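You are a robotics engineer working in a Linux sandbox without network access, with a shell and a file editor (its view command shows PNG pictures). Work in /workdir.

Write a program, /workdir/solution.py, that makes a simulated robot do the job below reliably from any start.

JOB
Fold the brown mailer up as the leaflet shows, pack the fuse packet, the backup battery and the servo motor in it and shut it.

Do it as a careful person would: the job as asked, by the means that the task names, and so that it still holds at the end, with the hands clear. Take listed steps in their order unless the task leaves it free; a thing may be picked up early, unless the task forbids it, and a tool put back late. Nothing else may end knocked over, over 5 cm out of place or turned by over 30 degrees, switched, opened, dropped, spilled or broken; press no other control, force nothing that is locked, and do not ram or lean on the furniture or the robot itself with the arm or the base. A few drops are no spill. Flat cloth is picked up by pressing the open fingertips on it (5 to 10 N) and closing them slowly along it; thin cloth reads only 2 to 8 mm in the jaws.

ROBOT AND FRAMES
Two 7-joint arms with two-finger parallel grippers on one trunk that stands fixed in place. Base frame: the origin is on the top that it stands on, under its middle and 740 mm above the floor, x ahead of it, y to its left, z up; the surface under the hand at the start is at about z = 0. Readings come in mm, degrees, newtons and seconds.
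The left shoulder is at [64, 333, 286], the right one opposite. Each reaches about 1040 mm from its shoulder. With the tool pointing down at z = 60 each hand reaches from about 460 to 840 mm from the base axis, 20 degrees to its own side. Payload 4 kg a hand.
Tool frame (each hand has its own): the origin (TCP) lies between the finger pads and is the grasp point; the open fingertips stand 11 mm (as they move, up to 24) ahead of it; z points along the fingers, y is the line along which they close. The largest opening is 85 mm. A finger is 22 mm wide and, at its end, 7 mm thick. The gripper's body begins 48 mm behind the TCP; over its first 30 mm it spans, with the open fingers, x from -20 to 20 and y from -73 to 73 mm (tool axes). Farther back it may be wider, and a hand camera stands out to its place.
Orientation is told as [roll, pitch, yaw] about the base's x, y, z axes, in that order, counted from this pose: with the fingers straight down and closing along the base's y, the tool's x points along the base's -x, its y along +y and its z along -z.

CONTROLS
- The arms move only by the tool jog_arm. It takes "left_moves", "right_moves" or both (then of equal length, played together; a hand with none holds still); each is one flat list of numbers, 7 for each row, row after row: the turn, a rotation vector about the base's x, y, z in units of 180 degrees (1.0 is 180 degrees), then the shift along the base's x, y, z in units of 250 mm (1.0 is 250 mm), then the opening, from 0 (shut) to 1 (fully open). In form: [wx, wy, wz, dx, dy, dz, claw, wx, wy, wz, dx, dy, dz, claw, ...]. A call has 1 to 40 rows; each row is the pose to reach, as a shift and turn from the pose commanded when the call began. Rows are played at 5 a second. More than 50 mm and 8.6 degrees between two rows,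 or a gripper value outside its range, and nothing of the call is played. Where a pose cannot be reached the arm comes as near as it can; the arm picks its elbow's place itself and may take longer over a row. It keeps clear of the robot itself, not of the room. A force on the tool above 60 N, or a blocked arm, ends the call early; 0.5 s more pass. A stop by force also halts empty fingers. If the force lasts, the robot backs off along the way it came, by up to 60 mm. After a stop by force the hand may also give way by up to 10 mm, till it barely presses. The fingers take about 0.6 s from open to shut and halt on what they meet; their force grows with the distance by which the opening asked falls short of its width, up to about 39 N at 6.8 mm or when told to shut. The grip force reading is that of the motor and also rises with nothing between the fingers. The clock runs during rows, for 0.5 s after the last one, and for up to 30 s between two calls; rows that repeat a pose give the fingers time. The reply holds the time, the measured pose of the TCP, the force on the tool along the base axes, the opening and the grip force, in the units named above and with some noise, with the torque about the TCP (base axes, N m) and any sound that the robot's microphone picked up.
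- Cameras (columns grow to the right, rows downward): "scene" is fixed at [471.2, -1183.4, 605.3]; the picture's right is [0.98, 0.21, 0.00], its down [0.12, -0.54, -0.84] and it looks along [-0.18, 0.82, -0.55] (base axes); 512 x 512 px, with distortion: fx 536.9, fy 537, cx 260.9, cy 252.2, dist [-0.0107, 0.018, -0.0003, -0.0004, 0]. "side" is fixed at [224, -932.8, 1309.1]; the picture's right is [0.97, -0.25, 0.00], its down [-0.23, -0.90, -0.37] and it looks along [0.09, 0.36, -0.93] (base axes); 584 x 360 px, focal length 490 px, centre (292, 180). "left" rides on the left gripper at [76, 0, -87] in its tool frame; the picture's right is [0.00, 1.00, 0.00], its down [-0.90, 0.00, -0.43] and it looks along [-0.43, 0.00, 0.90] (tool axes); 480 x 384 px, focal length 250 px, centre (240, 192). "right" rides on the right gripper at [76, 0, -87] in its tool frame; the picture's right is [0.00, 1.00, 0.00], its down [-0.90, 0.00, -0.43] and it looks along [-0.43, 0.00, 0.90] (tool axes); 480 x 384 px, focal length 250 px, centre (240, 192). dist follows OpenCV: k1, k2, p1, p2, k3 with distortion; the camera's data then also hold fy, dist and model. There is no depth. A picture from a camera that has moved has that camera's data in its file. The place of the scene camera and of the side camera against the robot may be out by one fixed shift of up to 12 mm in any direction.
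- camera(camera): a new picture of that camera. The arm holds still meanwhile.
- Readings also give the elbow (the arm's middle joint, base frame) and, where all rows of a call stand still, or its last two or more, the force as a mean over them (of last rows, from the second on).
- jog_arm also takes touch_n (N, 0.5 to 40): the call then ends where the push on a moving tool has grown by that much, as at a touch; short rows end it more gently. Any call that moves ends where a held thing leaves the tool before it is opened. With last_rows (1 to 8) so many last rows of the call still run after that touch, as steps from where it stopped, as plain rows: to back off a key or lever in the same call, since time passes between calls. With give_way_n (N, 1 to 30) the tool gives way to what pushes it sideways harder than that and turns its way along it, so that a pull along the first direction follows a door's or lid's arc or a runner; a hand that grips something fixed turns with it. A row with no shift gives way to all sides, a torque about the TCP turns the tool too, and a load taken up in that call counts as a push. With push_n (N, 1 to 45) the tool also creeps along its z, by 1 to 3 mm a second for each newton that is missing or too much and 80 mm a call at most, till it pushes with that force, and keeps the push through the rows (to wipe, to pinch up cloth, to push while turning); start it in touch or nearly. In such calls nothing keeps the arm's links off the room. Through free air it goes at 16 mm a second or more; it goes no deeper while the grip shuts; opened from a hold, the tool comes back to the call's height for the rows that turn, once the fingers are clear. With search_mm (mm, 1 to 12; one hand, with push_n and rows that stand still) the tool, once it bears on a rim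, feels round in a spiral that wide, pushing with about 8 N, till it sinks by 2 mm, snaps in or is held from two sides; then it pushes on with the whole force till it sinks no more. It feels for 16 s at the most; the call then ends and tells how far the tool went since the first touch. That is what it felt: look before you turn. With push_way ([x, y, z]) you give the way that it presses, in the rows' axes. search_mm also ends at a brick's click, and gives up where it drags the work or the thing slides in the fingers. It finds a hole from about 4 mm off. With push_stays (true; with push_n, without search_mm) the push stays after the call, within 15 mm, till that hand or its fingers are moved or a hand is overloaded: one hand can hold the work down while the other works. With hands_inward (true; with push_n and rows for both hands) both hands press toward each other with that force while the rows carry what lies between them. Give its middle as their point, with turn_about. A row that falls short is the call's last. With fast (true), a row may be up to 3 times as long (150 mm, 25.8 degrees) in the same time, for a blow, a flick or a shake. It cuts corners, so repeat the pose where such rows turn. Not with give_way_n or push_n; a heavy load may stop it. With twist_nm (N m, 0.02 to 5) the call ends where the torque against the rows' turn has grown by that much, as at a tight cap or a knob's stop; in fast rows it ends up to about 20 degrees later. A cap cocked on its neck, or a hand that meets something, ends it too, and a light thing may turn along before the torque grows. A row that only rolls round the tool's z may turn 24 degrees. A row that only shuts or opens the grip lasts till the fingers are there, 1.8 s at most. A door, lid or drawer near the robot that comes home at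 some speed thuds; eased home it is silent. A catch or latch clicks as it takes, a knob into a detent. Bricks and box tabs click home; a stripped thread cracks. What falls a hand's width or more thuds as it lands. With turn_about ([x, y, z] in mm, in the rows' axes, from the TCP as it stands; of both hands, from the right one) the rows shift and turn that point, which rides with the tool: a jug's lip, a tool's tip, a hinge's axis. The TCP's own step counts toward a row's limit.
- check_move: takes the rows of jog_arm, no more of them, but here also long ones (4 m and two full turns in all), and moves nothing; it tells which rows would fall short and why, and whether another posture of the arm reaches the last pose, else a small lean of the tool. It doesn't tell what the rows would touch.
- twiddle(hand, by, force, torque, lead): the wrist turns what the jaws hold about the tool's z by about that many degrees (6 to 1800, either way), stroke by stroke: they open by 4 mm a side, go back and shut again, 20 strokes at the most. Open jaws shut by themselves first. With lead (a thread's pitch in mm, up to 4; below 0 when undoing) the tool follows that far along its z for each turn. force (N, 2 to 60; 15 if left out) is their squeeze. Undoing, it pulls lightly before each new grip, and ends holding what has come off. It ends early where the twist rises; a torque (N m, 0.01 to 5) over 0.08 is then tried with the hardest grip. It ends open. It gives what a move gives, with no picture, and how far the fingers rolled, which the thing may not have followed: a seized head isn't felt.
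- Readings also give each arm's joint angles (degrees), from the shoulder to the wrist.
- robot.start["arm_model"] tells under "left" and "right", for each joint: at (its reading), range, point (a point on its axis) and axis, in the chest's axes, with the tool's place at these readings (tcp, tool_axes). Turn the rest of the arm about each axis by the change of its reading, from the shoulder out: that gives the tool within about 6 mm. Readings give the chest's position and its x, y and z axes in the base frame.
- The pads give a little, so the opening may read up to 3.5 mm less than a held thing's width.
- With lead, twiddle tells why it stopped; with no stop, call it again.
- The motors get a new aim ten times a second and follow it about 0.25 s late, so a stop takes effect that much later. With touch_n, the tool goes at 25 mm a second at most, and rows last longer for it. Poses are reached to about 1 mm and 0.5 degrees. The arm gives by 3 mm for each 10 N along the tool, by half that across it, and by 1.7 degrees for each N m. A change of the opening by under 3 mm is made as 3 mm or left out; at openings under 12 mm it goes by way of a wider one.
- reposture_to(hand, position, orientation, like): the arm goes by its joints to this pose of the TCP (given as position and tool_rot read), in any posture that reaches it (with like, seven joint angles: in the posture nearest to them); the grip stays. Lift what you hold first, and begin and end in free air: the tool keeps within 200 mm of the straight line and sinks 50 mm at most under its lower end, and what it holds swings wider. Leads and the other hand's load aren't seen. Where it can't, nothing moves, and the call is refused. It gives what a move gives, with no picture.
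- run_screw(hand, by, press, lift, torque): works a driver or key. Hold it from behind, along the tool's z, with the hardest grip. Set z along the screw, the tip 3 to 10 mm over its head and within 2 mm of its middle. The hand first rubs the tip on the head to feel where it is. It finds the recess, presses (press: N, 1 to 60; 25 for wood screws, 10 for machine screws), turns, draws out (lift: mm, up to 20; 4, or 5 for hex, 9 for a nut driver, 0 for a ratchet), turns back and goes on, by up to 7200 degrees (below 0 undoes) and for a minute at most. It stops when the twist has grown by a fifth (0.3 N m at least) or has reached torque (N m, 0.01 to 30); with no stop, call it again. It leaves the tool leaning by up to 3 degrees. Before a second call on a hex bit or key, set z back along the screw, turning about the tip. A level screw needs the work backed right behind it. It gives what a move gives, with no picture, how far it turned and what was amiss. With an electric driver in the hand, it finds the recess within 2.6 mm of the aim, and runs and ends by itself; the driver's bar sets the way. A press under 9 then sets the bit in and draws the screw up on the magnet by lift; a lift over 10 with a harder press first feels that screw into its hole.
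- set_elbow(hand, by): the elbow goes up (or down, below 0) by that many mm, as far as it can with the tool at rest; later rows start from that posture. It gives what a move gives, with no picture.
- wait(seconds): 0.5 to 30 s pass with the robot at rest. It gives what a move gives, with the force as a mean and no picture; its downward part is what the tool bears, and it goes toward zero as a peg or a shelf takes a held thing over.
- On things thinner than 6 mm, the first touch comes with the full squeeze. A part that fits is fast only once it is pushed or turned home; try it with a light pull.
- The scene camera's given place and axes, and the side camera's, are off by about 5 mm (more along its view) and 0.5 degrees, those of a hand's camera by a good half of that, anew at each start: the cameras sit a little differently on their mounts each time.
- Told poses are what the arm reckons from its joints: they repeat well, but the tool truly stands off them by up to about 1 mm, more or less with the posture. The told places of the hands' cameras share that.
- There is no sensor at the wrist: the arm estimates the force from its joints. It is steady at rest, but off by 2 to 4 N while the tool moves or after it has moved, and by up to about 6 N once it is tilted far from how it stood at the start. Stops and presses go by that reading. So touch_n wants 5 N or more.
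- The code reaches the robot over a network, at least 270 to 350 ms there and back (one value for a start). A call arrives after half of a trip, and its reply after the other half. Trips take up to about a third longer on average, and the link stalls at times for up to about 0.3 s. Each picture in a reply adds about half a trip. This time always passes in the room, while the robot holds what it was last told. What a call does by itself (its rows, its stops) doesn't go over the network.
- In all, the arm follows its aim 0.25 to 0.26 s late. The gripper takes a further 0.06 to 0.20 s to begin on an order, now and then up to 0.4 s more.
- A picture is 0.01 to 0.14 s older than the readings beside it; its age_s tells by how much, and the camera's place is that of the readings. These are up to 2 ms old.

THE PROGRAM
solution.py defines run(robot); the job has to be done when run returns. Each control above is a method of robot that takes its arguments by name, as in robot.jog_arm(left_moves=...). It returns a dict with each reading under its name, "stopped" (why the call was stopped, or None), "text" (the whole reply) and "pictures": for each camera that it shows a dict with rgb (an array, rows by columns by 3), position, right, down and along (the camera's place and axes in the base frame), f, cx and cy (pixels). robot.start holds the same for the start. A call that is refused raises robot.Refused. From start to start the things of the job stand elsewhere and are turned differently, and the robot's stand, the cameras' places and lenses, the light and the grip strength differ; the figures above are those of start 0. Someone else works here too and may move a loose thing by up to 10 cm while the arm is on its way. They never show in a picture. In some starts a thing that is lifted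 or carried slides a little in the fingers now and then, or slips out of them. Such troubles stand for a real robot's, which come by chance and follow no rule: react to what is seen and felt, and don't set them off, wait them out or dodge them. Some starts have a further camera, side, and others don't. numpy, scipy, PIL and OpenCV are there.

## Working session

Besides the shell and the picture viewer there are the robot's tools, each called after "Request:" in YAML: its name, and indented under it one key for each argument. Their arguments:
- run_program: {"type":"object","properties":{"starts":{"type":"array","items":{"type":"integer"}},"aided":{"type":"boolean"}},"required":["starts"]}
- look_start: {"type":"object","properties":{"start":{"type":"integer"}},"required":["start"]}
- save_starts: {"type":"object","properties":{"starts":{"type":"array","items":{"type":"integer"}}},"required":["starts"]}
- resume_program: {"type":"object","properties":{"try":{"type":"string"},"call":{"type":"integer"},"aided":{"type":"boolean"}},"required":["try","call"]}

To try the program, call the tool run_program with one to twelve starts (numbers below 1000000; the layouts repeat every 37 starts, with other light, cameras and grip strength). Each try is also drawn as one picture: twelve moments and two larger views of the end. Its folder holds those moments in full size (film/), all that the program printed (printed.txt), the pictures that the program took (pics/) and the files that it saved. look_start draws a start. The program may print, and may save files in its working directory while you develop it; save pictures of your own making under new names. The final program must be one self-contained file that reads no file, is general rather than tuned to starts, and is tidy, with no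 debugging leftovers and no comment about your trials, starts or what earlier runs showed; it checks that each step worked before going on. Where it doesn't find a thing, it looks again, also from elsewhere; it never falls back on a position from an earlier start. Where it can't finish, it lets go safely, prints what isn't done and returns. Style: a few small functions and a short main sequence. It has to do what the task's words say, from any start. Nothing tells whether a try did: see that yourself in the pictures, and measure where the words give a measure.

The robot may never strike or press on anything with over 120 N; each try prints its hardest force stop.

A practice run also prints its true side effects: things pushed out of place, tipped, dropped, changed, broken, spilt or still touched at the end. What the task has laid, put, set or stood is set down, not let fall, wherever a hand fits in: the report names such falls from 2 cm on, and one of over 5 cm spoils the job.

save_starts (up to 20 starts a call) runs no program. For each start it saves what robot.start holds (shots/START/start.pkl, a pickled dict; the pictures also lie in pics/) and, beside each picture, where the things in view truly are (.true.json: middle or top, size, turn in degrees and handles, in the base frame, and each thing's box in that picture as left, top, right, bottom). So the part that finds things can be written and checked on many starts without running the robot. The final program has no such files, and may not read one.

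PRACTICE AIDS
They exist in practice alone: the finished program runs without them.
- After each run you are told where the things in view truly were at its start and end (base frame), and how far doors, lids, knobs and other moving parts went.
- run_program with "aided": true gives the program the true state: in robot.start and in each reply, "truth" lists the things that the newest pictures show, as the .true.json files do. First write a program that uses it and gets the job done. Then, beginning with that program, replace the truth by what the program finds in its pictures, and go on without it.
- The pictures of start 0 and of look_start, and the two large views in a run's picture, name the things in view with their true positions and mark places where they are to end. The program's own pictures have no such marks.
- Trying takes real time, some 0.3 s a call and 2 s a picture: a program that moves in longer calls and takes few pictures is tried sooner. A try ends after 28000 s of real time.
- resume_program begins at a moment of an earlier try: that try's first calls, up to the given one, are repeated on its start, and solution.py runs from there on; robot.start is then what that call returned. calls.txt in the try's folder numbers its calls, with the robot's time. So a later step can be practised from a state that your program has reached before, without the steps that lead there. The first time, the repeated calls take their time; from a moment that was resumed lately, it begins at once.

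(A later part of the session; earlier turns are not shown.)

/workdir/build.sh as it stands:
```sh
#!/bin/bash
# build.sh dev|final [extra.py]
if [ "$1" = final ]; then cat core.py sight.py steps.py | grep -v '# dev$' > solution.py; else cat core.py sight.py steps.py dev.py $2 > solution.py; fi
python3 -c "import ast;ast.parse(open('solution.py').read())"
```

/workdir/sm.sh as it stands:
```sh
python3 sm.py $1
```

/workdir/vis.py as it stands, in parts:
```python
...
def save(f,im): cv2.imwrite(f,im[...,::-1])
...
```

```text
truly, parts that move: brown mailer right inner wall turns from 90 (shut) to 0 (open) degrees: 0 at the start, 0 to 126.3 on the way, 100.2 at the end; brown mailer right wall top turns from 90 (shut) to 0 (open) degrees: 0 at the start, -0.4 to 81.2 on the way, 79 at the end; brown mailer right outer wall turns from 90 (shut) to 0 (open) degrees: -0 at the start, -0.1 to 90.4 on the way, 89.7 at the end; brown mailer right back ear turns from 90 (shut) to 0 (open) degrees: 0 at the start, -34.1 to 147.2 on the way, 89.5 at the end; brown mailer right front ear turns from 90 (shut) to 0 (open) degrees: -0 at the start, -11.2 to 151.8 on the way, 89.5 at the end; brown mailer right lid wing turns from 90 (shut) to 0 (open) degrees: 0 at the start, -0.9 to 169.5 on the way, 93.5 at the end; brown mailer left lid wing turns from 90 (shut) to 0 (open) degrees: 0 at the start, -15.4 to 167.7 on the way, 95.4 at the end; brown mailer tuck flap turns from 90 (shut) to 0 (open) degrees: -0 at the start, -0.1 to 126.8 on the way, 88.5 at the end

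start 164: the program ran to its end; ended at 821 s after 342 calls; force stops 0; side effects: none; picture: runs/107_start164/film.png
truly, at the start (base frame, mm): brown mailer middle [234.0, -447.0, 2.0], turned -56.0 degrees; fuse packet middle [592.0, -478.0, 9.0], turned 146.0 degrees; brown mailer inside top [237.0, -445.0, 3.0], turned -56.0 degrees; backup battery middle [493.0, -496.0, 9.0], turned -173.0 degrees; servo motor middle [479.0, -639.0, 9.0], turned 164.0 degrees; leaflet middle [563.0, -122.0, 133.0], turned -41.0 degrees; brown mailer right inner wall middle [346.0, -612.0, 2.0], turned to 0.0 degrees (shut 90.0, open 0.0); brown mailer right wall top middle [327.0, -584.0, 2.0], turned to 0.0 degrees (shut 90.0, open 0.0); brown mailer right back ear middle [374.0, -498.0, 2.0], turned to 0.0 degrees (shut 90.0, open 0.0); brown mailer right outer wall middle [307.0, -555.0, 2.0], turned to -0.0 degrees (shut 90.0, open 0.0); brown mailer right lid wing middle [443.0, -439.0, 2.0], turned to 0.0 degrees (shut 90.0, open 0.0); brown mailer right front ear middle [229.0, -596.0, 2.0], turned to -0.0 degrees (shut 90.0, open 0.0); model arm hand middle [820.0, -681.0, 270.0], turned to -0.0 degrees (shut -15.0, open 90.0); model arm forearm middle [820.0, -670.0, 213.0], turned to -0.0 degrees (shut -15.0, open 95.0); brown mailer back wall middle [308.0, -397.0, 2.0], turned to -0.0 degrees (shut 90.0, open 0.0); brown mailer lid middle [380.0, -348.0, 2.0], turned to -0.0 degrees (shut 90.0, open 0.0)
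truly, at the end (base frame, mm): brown mailer middle [406.0, -304.0, 2.0], turned -47.0 degrees; fuse packet middle [369.0, -265.0, 12.0], turned 43.0 degrees; brown mailer inside top [409.0, -302.0, 3.0], turned -47.0 degrees; backup battery middle [442.0, -342.0, 12.0], turned -137.0 degrees; servo motor middle [397.0, -310.0, 12.0], turned 43.0 degrees; pink cloth middle [146.0, -24.0, 17.0], its own corners [[87.0, -79.0, 1.0], [165.0, -61.0, 1.0], [229.0, 74.0, 1.0], [116.0, 59.0, 6.0]], 26% lying open; brown mailer right wall top middle [470.0, -374.0, 65.0], turned to 89.2 degrees (shut 90.0, open 0.0); brown mailer right front ear middle [446.0, -396.0, 32.0], turned to 89.5 degrees (shut 90.0, open 0.0); brown mailer right lid wing middle [464.0, -367.0, 39.0], turned to 91.9 degrees (shut 90.0, open 0.0); brown mailer lid middle [406.0, -304.0, 62.0], turned to 91.1 degrees (shut 90.0, open 0.0); brown mailer right outer wall middle [472.0, -377.0, 33.0], turned to 89.6 degrees (shut 90.0, open 0.0); brown mailer right inner wall middle [467.0, -371.0, 34.0], turned to 90.1 degrees (shut 90.0, open 0.0); brown mailer front wall middle [363.0, -343.0, 33.0], turned to 89.2 degrees (shut 90.0, open 0.0); brown mailer tuck flap middle [365.0, -341.0, 32.0], turned to 88.5 degrees (shut 90.0, open 0.0); brown mailer left wall top middle [341.0, -234.0, 65.0], turned to 88.6 degrees (shut 90.0, open 0.0); brown mailer right back ear middle [493.0, -353.0, 31.0], turned to 89.5 degrees (shut 90.0, open 0.0)
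truly, parts that move: brown mailer right inner wall turns from 90 (shut) to 0 (open) degrees: 0 at the start, 0 to 128 on the way, 90.1 at the end; brown mailer right wall top turns from 90 (shut) to 0 (open) degrees: 0 at the start, -0.5 to 91.3 on the way, 89.2 at the end; brown mailer right back ear turns from 90 (shut) to 0 (open) degrees: 0 at the start, -37.9 to 144.6 on the way, 89.5 at the end; brown mailer right outer wall turns from 90 (shut) to 0 (open) degrees: -0 at the start, -0 to 90.4 on the way, 89.6 at the end; brown mailer right lid wing turns from 90 (shut) to 0 (open) degrees: 0 at the start, -0.6 to 169.1 on the way, 91.9 at the end; brown mailer right front ear turns from 90 (shut) to 0 (open) degrees: -0 at the start, -8.4 to 150 on the way, 89.5 at the end; model arm hand turns from -15 (shut) to 90 (open) degrees: -0 at the start, -0 to -0 on the way, -0 at the end; model arm forearm turns from -15 (shut) to 95 (open) degrees: -0 at the start, -0 to -0 on the way, -0 at the end
```

```bash
cd /workdir && ./sm.sh 107; cat sm.py; ls runs/107_start117 runs/107_start117/film
```

```text
== start117 stands ['4138', '4072'] wing ['9.2', '8.8'] conf [895, 441, 1931] lid ['90'] share ['0.67', '0.69', '0.72'] clicks ['2', '4']
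== start118 stands ['4078', '4053'] wing ['10.5', '8.7'] conf [724, 333, 1927] lid ['90'] share ['0.71', '0.72', '0.74'] clicks ['2', '4']
== start119 stands ['4236', '4106'] wing ['9.7', '7.6'] conf [1216, 981, 1944] lid ['90'] share ['0.65', '0.74', '0.76'] clicks ['0', '4']
== start121 stands ['3884', '3856'] wing ['9.2', '9.2'] conf [997, 606, 1932] lid ['90'] share ['0.61', '0.65', '0.73'] clicks ['2', '4']
== start125 stands ['4175', '3946'] wing ['10.5', '10.1'] conf [1143, 1019, 1929] lid ['90'] share ['0.72', '0.73', '0.74'] clicks ['2', '4']
== start126 stands ['3977', '3788'] wing ['8.8', '9.2'] conf [890, 611, 1604] lid ['90'] share ['0.7', '0.71', '0.75'] clicks ['0', '4']
    #214 t511 AGAIN what=packing the fuse packet 
== start138 stands ['4008', '3958'] wing ['9.4', '7.4'] conf [940, 605, 1717] lid ['90'] share ['0.7', '0.71', '0.71'] clicks ['2', '4']
== start149 stands ['3955', '3813'] wing ['9.6', '9.6'] conf [758, 438, 1959] lid ['90'] share ['0.72', '0.72', '0.75'] clicks ['2', '4']
== start159 stands ['4116', '4037'] wing ['9.6', '8.8'] conf [1039, 525, 1974] lid ['90'] share ['0.56', '0.71', '0.71'] clicks ['0', '4']
== start160 stands ['4114', '3960'] wing ['9.7', '9.9'] conf [1144, 522, 1764] lid ['90'] share ['0.69', '0.7', '0.7'] clicks ['0', '4']
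== start161 stands ['4113', '4127'] wing ['10.0', '10.0'] conf [968, 610, 1949] lid ['90'] share ['0.73', '0.75', '0.76'] clicks ['0', '4']
== start164 stands ['4104', '4140'] wing ['9.7', '10.1'] conf [1245, 906, 1082] lid ['90'] share ['0.69', '0.7', '0.73'] clicks ['2', '2', '4']
    #199 t492 AGAIN what=locking the left wall 
    #256 t610 AGAIN what=packing the servo motor 
import sys, glob, re
for d in sorted(glob.glob(f'runs/{sys.argv[1]}_start*')):
    L = open(d + '/log.txt').read().split('\n')
    g = lambda tag, pat: [m[1] for l in L if f' {tag} ' in l and (m := re.search(pat, l))]
    conf = [int(min(map(float, x.split()))) for x in g('confirm', r'margin=\[([^]]*)\]')]
    print('==', d.split('_')[1], 'stands', g('stands', r'margin=([-\d]+)'), 'wing', g('wing', r'gap ([\d.]+)'), 'conf', conf, 'lid', g('lid', r'lid=([-\d]+)'),
          'share', sorted(g('inspect', r'share=([\d.]+)'))[:3], 'clicks', g('latched', r'clicks=(\d+)'))
    for l in L:
        if 'TROUBLE' in l or 'AGAIN' in l: print('   ', l.split('|')[0][:150])
runs/107_start117:
calls.txt
film
film.png
joints.txt
log.txt
pics
printed.txt
solution.py
v011.pkl
v020.pkl
v029.pkl
v042.pkl
v055.pkl
v057.pkl
v064.pkl
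v084.pkl
v086.pkl
v093.pkl
v102.pkl
v104.pkl
v114.pkl
v117.pkl
v127.pkl
v130.pkl
v137.pkl
v141.pkl
v164.pkl
v166.pkl
v173.pkl
v177.pkl
v200.pkl
v202.pkl
v204.pkl
v213.pkl
v215.pkl
v217.pkl
v226.pkl
v228.pkl
v230.pkl
v239.pkl
v244.pkl
v254.pkl
v258.pkl
v269.pkl
v272.pkl
v282.pkl
v286.pkl
v298.pkl

runs/107_start117/film:
00_0s.png
01_34s.png
02_67s.png
03_93s.png
04_128s.png
05_183s.png
06_230s.png
07_326s.png
08_409s.png
09_510s.png
10_714s.png
11_753s.png
```

```bash
cd /workdir && echo 126; grep -n -E "^#(19[5-9]|20[0-9]|21[0-9]|22[0-9]) |   #(19[5-9]|20[0-9]|21[0-9]|22[0-9]) " runs/107_start126/log.txt | cut -c1-210; echo 164; grep -n -E "^#(17[0-9]|18[0-9]|19[0-9]|20[0-9]|21[0-2]|24[5-9]|25[0-9]|26[0-9]) |   #(17[0-9]|18[0-9]|19[0-9]|20[0-9]|21[0-2]|24[5-9]|25[0-9]|26[0-9]) " runs/107_start164/log.txt | cut -c1-230; for s in 126 164; do cat runs/107_start$s/printed.txt; done
```

```text
126
80:#195 t475 astride at[ 409.8 -298.9  -49.9]  |  | l [-93  31  29] F[ 0 -4  0] gap 11.6 J3 65
81:   #196 jog_arm ['heard: click, click', 'stopped in row 7 (left hand): the held thing left the tool; the commanded pose is now the measured one']
82:#196 t477 latched at[ 409.8 -298.9  -49.9] clicks=4 |  | l [-94  28  19] F[-4 -1  1] gap 10.4 J3 65 o[ 65 -55  39]
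83:#202 t489 inspect at[ 409.6 -297.8  -50.6] share=0.91 | 
84:#202 t489 stands margin=3788.34 | 
85:#204 t491 inspect at[ 409.7 -298.1  -50.6] share=0.89 | 
86:#204 t491 packed at[ 392.7 -385.1  315. ] name=fuse packet score=0.01
87:#206 t496 sight at[ 650.3 -482.7   45. ] name=fuse packet score=0.68
88:#209 t503 gripped name=fuse packet gap=36.4
89:   #210 jog_arm ['stopped in row 6 (right hand): the held thing left the tool; the commanded pose is now the measured one']
90:#210 t505 set name=fuse packet gap=25.6 z=38.97
91:#214 t511 inspect at[ 410.1 -297.8  -50.6] share=0.9 | 
92:#214 t511 packed at[ 394.1 -383.8  312. ] name=fuse packet score=0.01
93:#214 t511 AGAIN what=packing the fuse packet | 
94:#216 t514 inspect at[ 409.8 -297.9  -50.6] share=0.89 | 
95:#216 t514 packed at[ 394.8 -384.9  312. ] name=fuse packet score=0.01
96:#218 t518 sight at[ 562.3 -457.7   42. ] name=fuse packet score=0.55
97:#220 t521 sight at[ 558.3 -457.7   42. ] name=fuse packet score=0.66
98:#223 t528 gripped name=fuse packet gap=36.0
99:#225 t535 set name=fuse packet gap=36.0 z=13.16
100:#229 t540 inspect at[ 409.8 -297.9  -50.6] share=0.9 | 
101:#229 t540 packed at[ 375.8 -258.9   39. ] name=fuse packet score=0.64
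164
70:#174 t420 inspect at[ 409.8 -298.8  -49.9] share=0.86 left wall=1.76 left inner wall=-2.44 | 
71:#176 t427 pinch gap=2.7 | 
72:#178 t432 inspect at[ 410.7 -300.1  -50.1] share=0.78 left wall=5.64 left inner wall=-10.95 | 
73:#183 t448 curl at[ 409.8 -298.8  -49.9]  |  | l [-155  -17   56] F[-4  3  3] gap 27.9 J3 -31 o[ 66 -57  39]
74:#185 t451 pinch gap=3.1 | 
75:#186 t455 swing at[ 409.8 -298.8  -49.9]  |  | l [-95 -18 101] F[-1  3  0] gap 2.7 J3 -32
76:#188 t459 rest at[ 409.8 -298.8  -49.9]  |  | l [-147  -18  138] F[ 1  3 -1] gap 23.9 J3 -34
77:#190 t467 up at[ 409.8 -298.8  -49.9]  |  | l [-102  -19   52] F[-2  4  5] gap 46.0 J3 31
78:#191 t471 down at[ 409.8 -298.8  -49.9]  |  | l [-100  -18   23] F[-3  4  9] gap 27.5 J3 -16
79:#192 t474 shut at[ 409.8 -298.8  -49.9]  |  | l [-96 -19  15] F[-3  2  9] gap 9.2 J3 -16
80:#194 t478 astride at[ 409.8 -298.8  -49.9]  |  | l [-95  33  27] F[3 0 1] gap 11.1 J3 4
81:#195 t483 latched at[ 409.8 -298.8  -49.9] clicks=2 |  | l [-95  30  19] F[ 1 12 42] gap 11.1 J3 3 o[ 66 -57  40]
82:#199 t492 AGAIN what=locking the left wall | 
83:#201 t496 inspect at[ 407.8 -299.6  -49.5] share=0.92 left wall=52.16 left inner wall=74.09 | 
84:#203 t502 pinch gap=2.7 | 
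85:#205 t506 inspect at[ 405.9 -296.7  -50.1] share=0.82 left wall=53.78 left inner wall=67.18 | 
86:#207 t515 up at[ 407.8 -299.6  -49.5]  |  | l [-102  -18   53] F[-5  4  4] gap 46.0 J3 31
87:#208 t519 down at[ 407.8 -299.6  -49.5]  |  | l [-100  -18   20] F[0 1 3] gap 25.6 J3 -14
88:#209 t521 shut at[ 407.8 -299.6  -49.5]  |  | l [-95 -18  14] F[-2  2  7] gap 9.2 J3 -14
89:#211 t526 astride at[ 407.8 -299.6  -49.5]  |  | l [-95  34  28] F[0 0 2] gap 10.1 J3 5
90:   #212 jog_arm ['heard: click, click', 'stopped in row 6 (left hand): the held thing left the tool; the commanded pose is now the measured one']
91:#212 t528 latched at[ 407.8 -299.6  -49.5] clicks=4 |  | l [-95  30  17] F[-2  1  3] gap 9.7 J3 4 o[ 66 -57  38]
108:#246 t592 inspect at[ 407.  -300.4  -49.5] share=0.95 | 
109:#246 t592 packed at[ 489.  -388.4   45. ] name=servo motor score=0.22
110:#248 t596 sight at[ 483.1 -648.8   48. ] name=servo motor score=0.8
111:#251 t604 gripped name=servo motor gap=35.9
112:   #252 jog_arm ['stopped in row 5 (right hand): the held thing left the tool; the commanded pose is now the measured one']
113:#252 t605 set name=servo motor gap=24.8 z=31.76
114:#256 t610 inspect at[ 406.8 -300.6  -49.5] share=0.95 | 
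115:#256 t610 packed at[ 320.8 -219.6  225. ] name=servo motor score=0.22
116:#256 t610 AGAIN what=packing the servo motor | 
117:#258 t613 inspect at[ 407.  -300.3  -49.5] share=0.96 | 
118:#258 t613 packed at[ 321.  -221.3  225. ] name=servo motor score=0.22
119:#260 t617 sight at[ 491.1 -589.8   57. ] name=servo motor score=0.77
120:#262 t619 sight at[ 492.1 -588.8   54. ] name=servo motor score=0.8
121:#265 t625 gripped name=servo motor gap=35.9
122:#267 t633 set name=servo motor gap=35.9 z=8.38
```

```bash
cd /workdir && cat > ends.py <<'EOF'
import sys, glob
from PIL import Image, ImageDraw
ds = sorted(glob.glob(f'runs/{sys.argv[1]}_start*'))
ims = []
for d in ds:
    f = sorted(glob.glob(d + '/film/*.png'))[-1]
    im = Image.open(f).convert('RGB'); im.thumbnail((400, 400)); ImageDraw.Draw(im).text((4, 4), d.split('_')[1], fill='yellow'); ims.append(im)
w, h = max(i.width for i in ims), max(i.height for i in ims)
sheet = Image.new('RGB', (4 * w, (len(ims) + 3) // 4 * h))
for i, im in enumerate(ims): sheet.paste(im, (i % 4 * w, i // 4 * h))
sheet.save(f'ends_{sys.argv[1]}.png'); print(sheet.size)
EOF
python3 ends.py 107
```

```text
(1600, 750)
```

View /workdir/ends_107.png

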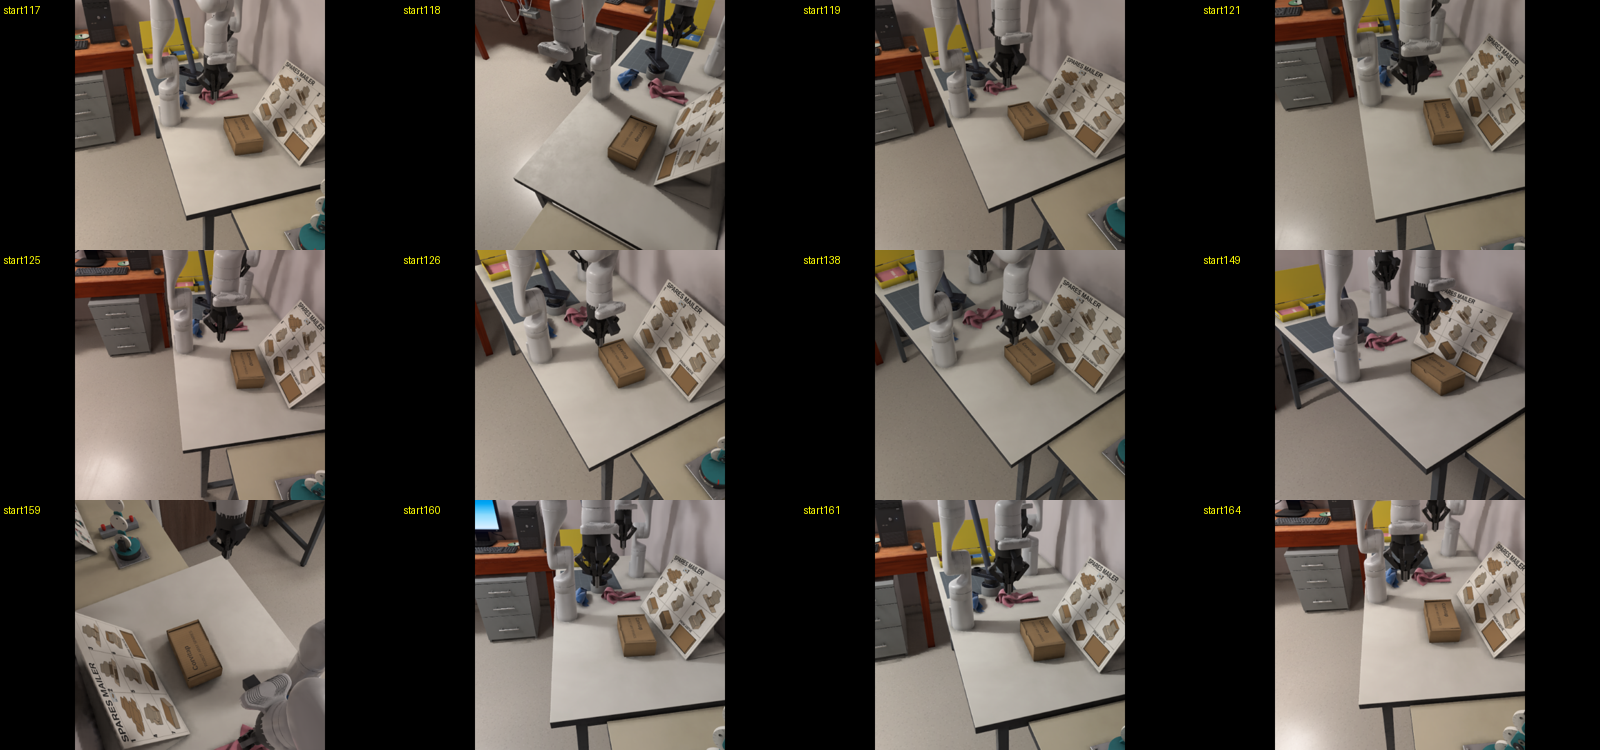

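```bash
cd /workdir && grep "packed" runs/107_start125/log.txt | cut -c1-120; ./build.sh final && cmp solution.py old/final3.py && grep -n -E "open\(|pickle|# dev|note\(|truth" solution.py; python3 -m pyflakes solution.py 2>/dev/null; awk 'length>120' solution.py | wc -l
```

```text
#202 t486 packed at[ 401.3 -378.7  312. ] name=fuse packet score=0.01
#213 t511 packed at[ 382.6 -252.9   39. ] name=fuse packet score=0.65
#215 t513 packed name=backup battery score=0
#226 t536 packed at[ 449.5 -330.5   42. ] name=backup battery score=0.77
#228 t538 packed at[ 330.6 -210.6  225. ] name=servo motor score=0.22
#239 t561 packed at[ 416.7 -293.   219. ] name=servo motor score=0.59
0
```

Request:
run_program:
  starts: [128,129,130,131,132,133,134,135,136,137,144,175]

```text
start 128: the program ran to its end; ended at 720 s after 286 calls; force stops 0; side effects: none; picture: runs/108_start128/film.png
truly, at the start (base frame, mm): brown mailer middle [399.0, -441.0, 2.0], turned 44.0 degrees; fuse packet middle [547.0, -599.0, 9.0], turned -3.0 degrees; brown mailer inside top [396.0, -438.0, 3.0], turned 44.0 degrees; backup battery middle [648.0, -528.0, 9.0], turned 83.0 degrees; servo motor middle [577.0, -487.0, 9.0], turned 109.0 degrees; leaflet middle [547.0, -81.0, 133.0], turned -44.0 degrees; brown mailer left front ear middle [374.0, -588.0, 2.0], turned to -0.0 degrees (shut 90.0, open 0.0); brown mailer front wall middle [461.0, -504.0, 2.0], turned to 0.0 degrees (shut 90.0, open 0.0); brown mailer left outer wall middle [306.0, -532.0, 2.0], turned to -0.0 degrees (shut 90.0, open 0.0); brown mailer left wall top middle [281.0, -556.0, 2.0], turned to -0.0 degrees (shut 90.0, open 0.0); brown mailer right front ear middle [546.0, -419.0, 2.0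], turned to -0.0 degrees (shut 90.0, open 0.0); brown mailer left inner wall middle [257.0, -580.0, 2.0], turned to -0.0 degrees (shut 90.0, open 0.0); brown mailer right inner wall middle [541.0, -302.0, 2.0], turned to 0.0 degrees (shut 90.0, open 0.0); model arm forearm middle [820.0, -670.0, 213.0], turned to -0.0 degrees (shut -15.0, open 95.0); brown mailer left back ear middle [252.0, -463.0, 2.0], turned to 0.0 degrees (shut 90.0, open 0.0); brown mailer back wall middle [337.0, -377.0, 2.0], turned to -0.0 degrees (shut 90.0, open 0.0)
truly, at the end (base frame, mm): brown mailer middle [417.0, -300.0, 2.0], turned -49.0 degrees; fuse packet middle [380.0, -257.0, 12.0], turned 41.0 degrees; brown mailer inside top [420.0, -297.0, 3.0], turned -49.0 degrees; backup battery middle [450.0, -338.0, 12.0], turned 41.0 degrees; servo motor middle [406.0, -304.0, 12.0], turned 41.0 degrees; pink cloth middle [146.0, -24.0, 17.0], its own corners [[87.0, -79.0, 1.0], [165.0, -61.0, 1.0], [229.0, 74.0, 1.0], [116.0, 59.0, 6.0]], 26% lying open; brown mailer right wall top middle [480.0, -371.0, 64.0], turned to 91.7 degrees (shut 90.0, open 0.0); brown mailer right front ear middle [455.0, -393.0, 32.0], turned to 89.5 degrees (shut 90.0, open 0.0); brown mailer right lid wing middle [473.0, -363.0, 39.0], turned to 95.5 degrees (shut 90.0, open 0.0); brown mailer lid middle [417.0, -300.0, 62.0], turned to 91.1 degrees (shut 90.0, open 0.0); brown mailer front wall middle [373.0, -338.0, 33.0], turned to 89.2 degrees (shut 90.0, open 0.0); brown mailer right outer wall middle [482.0, -374.0, 33.0], turned to 89.6 degrees (shut 90.0, open 0.0); brown mailer right inner wall middle [477.0, -368.0, 33.0], turned to 87.7 degrees (shut 90.0, open 0.0); brown mailer tuck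 flap middle [375.0, -336.0, 32.0], turned to 88.4 degrees (shut 90.0, open 0.0); brown mailer left wall top middle [354.0, -229.0, 65.0], turned to 85.5 degrees (shut 90.0, open 0.0); brown mailer right back ear middle [503.0, -350.0, 31.0], turned to 89.5 degrees (shut 90.0, open 0.0)
truly, parts that move: brown mailer left front ear turns from 90 (shut) to 0 (open) degrees: -0 at the start, -30.8 to 151.3 on the way, 90 at the end; brown mailer front wall turns from 90 (shut) to 0 (open) degrees: 0 at the start, 0 to 147.8 on the way, 89.2 at the end; brown mailer left outer wall turns from 90 (shut) to 0 (open) degrees: -0 at the start, -0.1 to 90.5 on the way, 90.4 at the end; brown mailer left wall top turns from 90 (shut) to 0 (open) degrees: -0 at the start, -0 to 87.7 on the way, 85.5 at the end; brown mailer right front ear turns from 90 (shut) to 0 (open) degrees: -0 at the start, -30.8 to 153.4 on the way, 89.5 at the end; brown mailer left inner wall turns from 90 (shut) to 0 (open) degrees: -0 at the start, -0 to 136.8 on the way, 93.8 at the end; brown mailer right inner wall turns from 90 (shut) to 0 (open) degrees: 0 at the start, 0 to 128.1 on the way, 87.7 at the end; model arm forearm turns from -15 (shut) to 95 (open) degrees: -0 at the start, -0 to -0 on the way, -0 at the end

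start 129: the program ran to its end; ended at 763 s after 304 calls; force stops 0; side effects: none; picture: runs/108_start129/film.png
truly, at the start (base frame, mm): brown mailer middle [350.0, -473.0, 2.0], turned -28.0 degrees; fuse packet middle [452.0, -663.0, 9.0], turned 93.0 degrees; brown mailer inside top [352.0, -469.0, 3.0], turned -28.0 degrees; backup battery middle [557.0, -424.0, 9.0], turned -27.0 degrees; servo motor middle [611.0, -486.0, 9.0], turned -3.0 degrees; leaflet middle [527.0, -86.0, 133.0], turned -40.0 degrees; brown mailer right back ear middle [497.0, -451.0, 2.0], turned to 0.0 degrees (shut 90.0, open 0.0); brown mailer back wall middle [391.0, -394.0, 2.0], turned to -0.0 degrees (shut 90.0, open 0.0); brown mailer right outer wall middle [465.0, -533.0, 2.0], turned to -0.0 degrees (shut 90.0, open 0.0); brown mailer right wall top middle [496.0, -549.0, 2.0], turned to 0.0 degrees (shut 90.0, open 0.0); brown mailer right lid wing middle [530.0, -367.0, 2.0], turned to 0.0 degrees (shut 90.0, open 0.0); brown mailer lid middle [432.0, -316.0, 2.0], turned to -0.0 degrees (shut 90.0, open 0.0); brown mailer right inner wall middle [527.0, -565.0, 2.0], turned to 0.0 degrees (shut 90.0, open 0.0); brown mailer right front ear middle [416.0, -606.0, 2.0], turned to -0.0 degrees (shut 90.0, open 0.0); brown mailer front wall middle [309.0, -551.0, 2.0], turned to 0.0 degrees (shut 90.0, open 0.0); brown mailer left back ear middle [284.0, -339.0, 2.0], turned to 0.0 degrees (shut 90.0, open 0.0)
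truly, at the end (base frame, mm): brown mailer middle [410.0, -303.0, 2.0], turned -50.0 degrees; fuse packet middle [376.0, -260.0, 12.0], turned 39.0 degrees; backup battery middle [445.0, -341.0, 12.0], turned -139.0 degrees; servo motor middle [417.0, -299.0, 12.0], turned -141.0 degrees; pink cloth middle [146.0, -24.0, 17.0], its own corners [[87.0, -79.0, 1.0], [165.0, -61.0, 1.0], [229.0, 74.0, 1.0], [116.0, 59.0, 6.0]], 26% lying open; brown mailer right wall top middle [471.0, -376.0, 65.0], turned to 87.9 degrees (shut 90.0, open 0.0); brown mailer right front ear middle [446.0, -397.0, 32.0], turned to 89.5 degrees (shut 90.0, open 0.0); brown mailer right lid wing middle [465.0, -368.0, 39.0], turned to 94.6 degrees (shut 90.0, open 0.0); brown mailer right outer wall middle [473.0, -378.0, 33.0], turned to 89.6 degrees (shut 90.0, open 0.0); brown mailer lid middle [410.0, -303.0, 62.0], turned to 91.1 degrees (shut 90.0, open 0.0); brown mailer right inner wall middle [469.0, -373.0, 34.0], turned to 91.4 degrees (shut 90.0, open 0.0); brown mailer front wall middle [366.0, -340.0, 33.0], turned to 89.2 degrees (shut 90.0, open 0.0); brown mailer tuck flap middle [368.0, -338.0, 32.0], turned to 88.4 degrees (shut 90.0, open 0.0); brown mailer left wall top middle [349.0, -230.0, 65.0], turned to 84.3 degrees (shut 90.0, open 0.0); brown mailer right back ear middle [495.0, -356.0, 31.0], turned to 89.5 degrees (shut 90.0, open 0.0); blue cloth middle [-11.0, -152.0, 23.0], its own corners [[-11.0, -145.0, 1.0], [40.0, -192.0, 1.0], [78.0, -187.0, 3.0], [-72.0, -102.0, 16.0]], 18% lying open
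truly, parts that move: brown mailer right back ear turns from 90 (shut) to 0 (open) degrees: 0 at the start, -40.3 to 147.2 on the way, 89.5 at the end; brown mailer back wall turns from 90 (shut) to 0 (open) degrees: -0 at the start, -0 to 151.2 on the way, 91.2 at the end; brown mailer right outer wall turns from 90 (shut) to 0 (open) degrees: -0 at the start, -0 to 90.4 on the way, 89.6 at the end; brown mailer right wall top turns from 90 (shut) to 0 (open) degrees: 0 at the start, -1.2 to 89.7 on the way, 87.9 at the end; brown mailer right lid wing turns from 90 (shut) to 0 (open) degrees: 0 at the start, -0.4 to 172 on the way, 94.6 at the end; brown mailer lid turns from 90 (shut) to 0 (open) degrees: -0 at the start, -11.2 to 91.2 on the way, 91.1 at the end; brown mailer right inner wall turns from 90 (shut) to 0 (open) degrees: 0 at the start, -0.1 to 127.2 on the way, 91.4 at the end; brown mailer right front ear turns from 90 (shut) to 0 (open) degrees: -0 at the start, -23.9 to 151.4 on the way, 89.5 at the end

start 130: the program ran to its end; ended at 754 s after 310 calls; force stops 0; side effects: none; picture: runs/108_start130/film.png
truly, at the start (base frame, mm): brown mailer middle [269.0, -439.0, 2.0], turned -44.0 degrees; fuse packet middle [596.0, -482.0, 9.0], turned 109.0 degrees; brown mailer inside top [272.0, -436.0, 3.0], turned -44.0 degrees; backup battery middle [511.0, -543.0, 9.0], turned 35.0 degrees; servo motor middle [331.0, -639.0, 9.0], turned 78.0 degrees; leaflet middle [586.0, -120.0, 133.0], turned -45.0 degrees; brown mailer right inner wall middle [412.0, -578.0, 2.0], turned to 0.0 degrees (shut 90.0, open 0.0); brown mailer right wall top middle [387.0, -554.0, 2.0], turned to 0.0 degrees (shut 90.0,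 open 0.0); brown mailer right outer wall middle [362.0, -530.0, 2.0], turned to -0.0 degrees (shut 90.0, open 0.0); brown mailer right back ear middle [417.0, -460.0, 2.0], turned to 0.0 degrees (shut 90.0, open 0.0); brown mailer right front ear middle [294.0, -586.0, 2.0], turned to -0.0 degrees (shut 90.0, open 0.0); brown mailer right lid wing middle [472.0, -389.0, 2.0], turned to 0.0 degrees (shut 90.0, open 0.0); model arm hand middle [820.0, -682.0, 270.0], turned to -0.0 degrees (shut -15.0, open 90.0); model arm forearm middle [820.0, -670.0, 213.0], turned to -0.0 degrees (shut -15.0, open 95.0); brown mailer back wall middle [332.0, -375.0, 2.0], turned to -0.0 degrees (shut 90.0, open 0.0); model arm upper link middle [820.0, -660.0, 129.0], turned to -0.0 degrees (shut -15.0, open 55.0)
truly, at the end (base frame, mm): brown mailer middle [414.0, -300.0, 2.0], turned -48.0 degrees; fuse packet middle [377.0, -259.0, 12.0], turned 42.0 degrees; brown mailer inside top [417.0, -297.0, 3.0], turned -48.0 degrees; servo motor middle [405.0, -303.0, 12.0], turned 41.0 degrees; pink cloth middle [146.0, -24.0, 17.0], its own corners [[87.0, -79.0, 1.0], [165.0, -61.0, 1.0], [229.0, 74.0, 1.0], [116.0, 59.0, 6.0]], 26% lying open; brown mailer right wall top middle [477.0, -371.0, 65.0], turned to 84.9 degrees (shut 90.0, open 0.0); brown mailer right front ear middle [453.0, -392.0, 32.0], turned to 89.5 degrees (shut 90.0, open 0.0); brown mailer right lid wing middle [471.0, -363.0, 39.0], turned to 93.8 degrees (shut 90.0, open 0.0); brown mailer lid middle [414.0, -300.0, 62.0], turned to 91.1 degrees (shut 90.0, open 0.0); brown mailer front wall middle [371.0, -338.0, 33.0], turned to 89.2 degrees (shut 90.0, open 0.0); brown mailer right inner wall middle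 [475.0, -368.0, 34.0], turned to 94.4 degrees (shut 90.0, open 0.0); brown mailer right outer wall middle [480.0, -373.0, 33.0], turned to 89.6 degrees (shut 90.0, open 0.0); brown mailer tuck flap middle [373.0, -336.0, 32.0], turned to 88.5 degrees (shut 90.0, open 0.0); brown mailer left wall top middle [351.0, -229.0, 64.0], turned to 92.0 degrees (shut 90.0, open 0.0); brown mailer right back ear middle [501.0, -350.0, 31.0], turned to 89.5 degrees (shut 90.0, open 0.0); blue cloth middle [-11.0, -152.0, 23.0], its own corners [[-11.0, -145.0, 1.0], [40.0, -192.0, 1.0], [78.0, -187.0, 3.0], [-72.0, -102.0, 16.0]], 18% lying open
truly, parts that move: brown mailer right inner wall turns from 90 (shut) to 0 (open) degrees: 0 at the start, 0 to 125.8 on the way, 94.4 at the end; brown mailer right wall top turns from 90 (shut) to 0 (open) degrees: 0 at the start, -1 to 86.4 on the way, 84.9 at the end; brown mailer right outer wall turns from 90 (shut) to 0 (open) degrees: -0 at the start, -0 to 90.5 on the way, 89.6 at the end; brown mailer right back ear turns from 90 (shut) to 0 (open) degrees: 0 at the start, -34.5 to 144.5 on the way, 89.5 at the end; brown mailer right front ear turns from 90 (shut) to 0 (open) degrees: -0 at the start, -20.7 to 151.7 on the way, 89.5 at the end; brown mailer right lid wing turns from 90 (shut) to 0 (open) degrees: 0 at the start, -0.7 to 169.7 on the way, 93.8 at the end; model arm hand turns from -15 (shut) to 90 (open) degrees: -0 at the start, -0 to -0 on the way, -0 at the end; model arm forearm turns from -15 (shut) to 95 (open) degrees: -0 at the start, -0 to -0 on the way, -0 at the end

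start 131: the program ran to its end; ended at 774 s after 357 calls; force stops 0; side effects: none; picture: runs/108_start131/film.png
truly, at the start (base frame, mm): brown mailer middle [237.0, -415.0, 2.0], turned -39.0 degrees; fuse packet middle [496.0, -569.0, 9.0], turned 4.0 degrees; brown mailer inside top [240.0, -412.0, 3.0], turned -39.0 degrees; backup battery middle [539.0, -402.0, 9.0], turned 174.0 degrees; servo motor middle [603.0, -542.0, 9.0], turned -77.0 degrees; leaflet middle [564.0, -127.0, 133.0], turned -44.0 degrees; brown mailer right inner wall middle [391.0, -541.0, 2.0], turned to 0.0 degrees (shut 90.0, open 0.0); brown mailer right wall top middle [364.0, -520.0, 2.0], turned to 0.0 degrees (shut 90.0, open 0.0); brown mailer right outer wall middle [337.0, -498.0, 2.0], turned to -0.0 degrees (shut 90.0, open 0.0); brown mailer right front ear middle [274.0, -559.0, 2.0], turned to -0.0 degrees (shut 90.0, open 0.0); brown mailer tuck flap middle [402.0, -214.0, 2.0], turned to -0.0 degrees (shut 90.0, open 0.0); pink cloth middle [146.0, -24.0, 17.0], its own corners [[87.0, -79.0, 1.0], [165.0, -61.0, 1.0], [229.0, 74.0, 1.0], [116.0, 59.0, 6.0]], 26% lying open; brown mailer right back ear middle [386.0, -424.0, 2.0], turned to 0.0 degrees (shut 90.0, open 0.0); brown mailer left lid wing middle [264.0, -208.0, 2.0], turned to 0.0 degrees (shut 90.0, open 0.0); brown mailer lid middle [349.0, -279.0, 2.0], turned to -0.0 degrees (shut 90.0, open 0.0); brown mailer right lid wing middle [435.0, -348.0, 2.0], turned to 0.0 degrees (shut 90.0, open 0.0)
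truly, at the end (base frame, mm): brown mailer middle [413.0, -297.0, 2.0], turned -50.0 degrees; fuse packet middle [377.0, -258.0, 12.0], turned 40.0 degrees; brown mailer inside top [416.0, -295.0, 3.0], turned -50.0 degrees; backup battery middle [721.0, -413.0, 9.0], turned 45.0 degrees; servo motor middle [603.0, -542.0, 9.0], turned -77.0 degrees; brown mailer tuck flap middle [458.0, -259.0, 204.0], turned to 0.9 degrees (shut 90.0, open 0.0); pink cloth middle [146.0, -24.0, 17.0], its own corners [[87.0, -79.0, 1.0], [165.0, -61.0, 1.0], [229.0, 74.0, 1.0], [116.0, 59.0, 6.0]], 26% lying open; brown mailer right lid wing middle [528.0, -344.0, 121.0], turned to -0.3 degrees (shut 90.0, open 0.0); brown mailer left lid wing middle [387.0, -175.0, 121.0], turned to 0.2 degrees (shut 90.0, open 0.0); brown mailer right wall top middle [474.0, -370.0, 64.0], turned to 93.4 degrees (shut 90.0, open 0.0); brown mailer right front ear middle [449.0, -391.0, 32.0], turned to 89.5 degrees (shut 90.0, open 0.0); brown mailer lid middle [458.0, -260.0, 121.0], turned to 0.4 degrees (shut 90.0, open 0.0); brown mailer right outer wall middle [476.0, -373.0, 33.0], turned to 89.6 degrees (shut 90.0, open 0.0); brown mailer right inner wall middle [471.0, -367.0, 33.0], turned to 85.9 degrees (shut 90.0, open 0.0); brown mailer front wall middle [369.0, -334.0, 33.0], turned to 90.1 degrees (shut 90.0, open 0.0); brown mailer left wall top middle [352.0, -224.0, 64.0], turned to 92.8 degrees (shut 90.0, open 0.0)
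truly, parts that move: brown mailer right inner wall turns from 90 (shut) to 0 (open) degrees: 0 at the start, 0 to 127.8 on the way, 85.9 at the end; brown mailer right wall top turns from 90 (shut) to 0 (open) degrees: 0 at the start, -0.3 to 94.8 on the way, 93.4 at the end; brown mailer right outer wall turns from 90 (shut) to 0 (open) degrees: -0 at the start, -0 to 90.4 on the way, 89.6 at the end; brown mailer right front ear turns from 90 (shut) to 0 (open) degrees: -0 at the start, -16.9 to 149.7 on the way, 89.5 at the end; brown mailer tuck flap turns from 90 (shut) to 0 (open) degrees: -0 at the start, -0.1 to 3.5 on the way, 0.9 at the end; brown mailer right back ear turns from 90 (shut) to 0 (open) degrees: 0 at the start, -38.9 to 146.5 on the way, 89.5 at the end; brown mailer left lid wing turns from 90 (shut) to 0 (open) degrees: 0 at the start, 0 to 0.3 on the way, 0.2 at the end; brown mailer lid turns from 90 (shut) to 0 (open) degrees: -0 at the start, -8.6 to 33.3 on the way, 0.4 at the end
Not done: packing the backup battery, and what follows (the backup battery was not found)

start 132: the program ran to its end; ended at 758 s after 326 calls; force stops 0; side effects: none; picture: runs/108_start132/film.png
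truly, at the start (base frame, mm): brown mailer middle [245.0, -422.0, 2.0], turned -63.0 degrees; fuse packet middle [485.0, -511.0, 9.0], turned 42.0 degrees; brown mailer inside top [249.0, -420.0, 3.0], turned -63.0 degrees; backup battery middle [632.0, -410.0, 9.0], turned -3.0 degrees; servo motor middle [544.0, -560.0, 9.0], turned -145.0 degrees; brown mailer right inner wall middle [335.0, -599.0, 2.0], turned to 0.0 degrees (shut 90.0, open 0.0); brown mailer right wall top middle [320.0, -569.0, 2.0], turned to 0.0 degrees (shut 90.0, open 0.0); brown mailer right back ear middle [378.0, -489.0, 2.0], turned to 0.0 degrees (shut 90.0, open 0.0); brown mailer right outer wall middle [304.0, -537.0, 2.0], turned to -0.0 degrees (shut 90.0, open 0.0); leaflet middle [580.0, -128.0, 133.0], turned -47.0 degrees; brown mailer right lid wing middle [453.0, -440.0, 2.0], turned to 0.0 degrees (shut 90.0, open 0.0); brown mailer right front ear middle [222.0, -569.0, 2.0], turned to -0.0 degrees (shut 90.0, open 0.0); brown mailer left lid wing middle [353.0, -243.0, 2.0], turned to 0.0 degrees (shut 90.0, open 0.0); pink cloth middle [146.0, -24.0, 17.0], its own corners [[87.0, -79.0, 1.0], [165.0, -61.0, 1.0], [229.0, 74.0, 1.0], [116.0, 59.0, 6.0]], 26% lying open; brown mailer back wall middle [325.0, -381.0, 2.0], turned to -0.0 degrees (shut 90.0, open 0.0); model arm hand middle [820.0, -682.0, 270.0], turned to -0.0 degrees (shut -15.0, open 90.0)
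truly, at the end (base frame, mm): brown mailer middle [419.0, -299.0, 2.0], turned -51.0 degrees; fuse packet middle [384.0, -257.0, 12.0], turned 38.0 degrees; brown mailer inside top [422.0, -297.0, 3.0], turned -51.0 degrees; backup battery middle [452.0, -339.0, 12.0], turned 38.0 degrees; servo motor middle [426.0, -295.0, 12.0], turned -142.0 degrees; pink cloth middle [146.0, -24.0, 17.0], its own corners [[87.0, -79.0, 1.0], [165.0, -61.0, 1.0], [229.0, 74.0, 1.0], [116.0, 59.0, 6.0]], 26% lying open; brown mailer right wall top middle [478.0, -374.0, 65.0], turned to 87.9 degrees (shut 90.0, open 0.0); brown mailer right front ear middle [453.0, -394.0, 32.0], turned to 89.5 degrees (shut 90.0, open 0.0); brown mailer right lid wing middle [473.0, -366.0, 39.0], turned to 93.1 degrees (shut 90.0, open 0.0); brown mailer right outer wall middle [480.0, -376.0, 33.0], turned to 89.6 degrees (shut 90.0, open 0.0); brown mailer right inner wall middle [476.0, -371.0, 34.0], turned to 91.5 degrees (shut 90.0, open 0.0); brown mailer lid middle [419.0, -299.0, 62.0], turned to 91.1 degrees (shut 90.0, open 0.0); brown mailer front wall middle [374.0, -335.0, 33.0], turned to 89.2 degrees (shut 90.0, open 0.0); brown mailer tuck flap middle [376.0, -333.0, 32.0], turned to 88.5 degrees (shut 90.0, open 0.0); brown mailer left wall top middle [359.0, -225.0, 65.0], turned to 86.4 degrees (shut 90.0, open 0.0); brown mailer right back ear middle [503.0, -354.0, 31.0], turned to 89.5 degrees (shut 90.0, open 0.0)
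truly, parts that move: brown mailer right inner wall turns from 90 (shut) to 0 (open) degrees: 0 at the start, 0 to 125.8 on the way, 91.5 at the end; brown mailer right wall top turns from 90 (shut) to 0 (open) degrees: 0 at the start, -0.4 to 89.6 on the way, 87.9 at the end; brown mailer right back ear turns from 90 (shut) to 0 (open) degrees: 0 at the start, -36.3 to 146.1 on the way, 89.5 at the end; brown mailer right outer wall turns from 90 (shut) to 0 (open) degrees: -0 at the start, -0 to 90.4 on the way, 89.6 at the end; brown mailer right lid wing turns from 90 (shut) to 0 (open) degrees: 0 at the start, -1 to 169.7 on the way, 93.1 at the end; brown mailer right front ear turns from 90 (shut) to 0 (open) degrees: -0 at the start, -12.6 to 149.8 on the way, 89.5 at the end; brown mailer left lid wing turns from 90 (shut) to 0 (open) degrees: 0 at the start, -16.6 to 168.3 on the way, 95 at the end; brown mailer back wall turns from 90 (shut) to 0 (open) degrees: -0 at the start, -0.1 to 150.2 on the way, 91.2 at the end

start 133: the program ran to its end; ended at 753 s after 311 calls; force stops 0; side effects: none; picture: runs/108_start133/film.png
truly, at the start (base frame, mm): brown mailer middle [256.0, -378.0, 2.0], turned -34.0 degrees; fuse packet middle [453.0, -586.0, 9.0], turned 127.0 degrees; brown mailer inside top [258.0, -375.0, 3.0], turned -34.0 degrees; backup battery middle [520.0, -460.0, 9.0], turned -109.0 degrees; servo motor middle [412.0, -689.0, 9.0], turned 132.0 degrees; brown mailer right inner wall middle [421.0, -490.0, 2.0], turned to 0.0 degrees (shut 90.0, open 0.0); brown mailer right wall top middle [392.0, -471.0, 2.0], turned to 0.0 degrees (shut 90.0, open 0.0); brown mailer right outer wall middle [363.0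, -451.0, 2.0], turned to -0.0 degrees (shut 90.0, open 0.0); brown mailer right back ear middle [405.0, -373.0, 2.0], turned to 0.0 degrees (shut 90.0, open 0.0); brown mailer right front ear middle [306.0, -518.0, 2.0], turned to -0.0 degrees (shut 90.0, open 0.0); brown mailer right lid wing middle [447.0, -294.0, 2.0], turned to 0.0 degrees (shut 90.0, open 0.0); leaflet middle [578.0, -112.0, 133.0], turned -45.0 degrees; brown mailer back wall middle [306.0, -304.0, 2.0], turned to -0.0 degrees (shut 90.0, open 0.0); brown mailer front wall middle [206.0, -451.0, 2.0], turned to 0.0 degrees (shut 90.0, open 0.0); brown mailer tuck flap middle [402.0, -163.0, 2.0], turned to -0.0 degrees (shut 90.0, open 0.0); brown mailer lid middle [355.0, -232.0, 2.0], turned to -0.0 degrees (shut 90.0, open 0.0)
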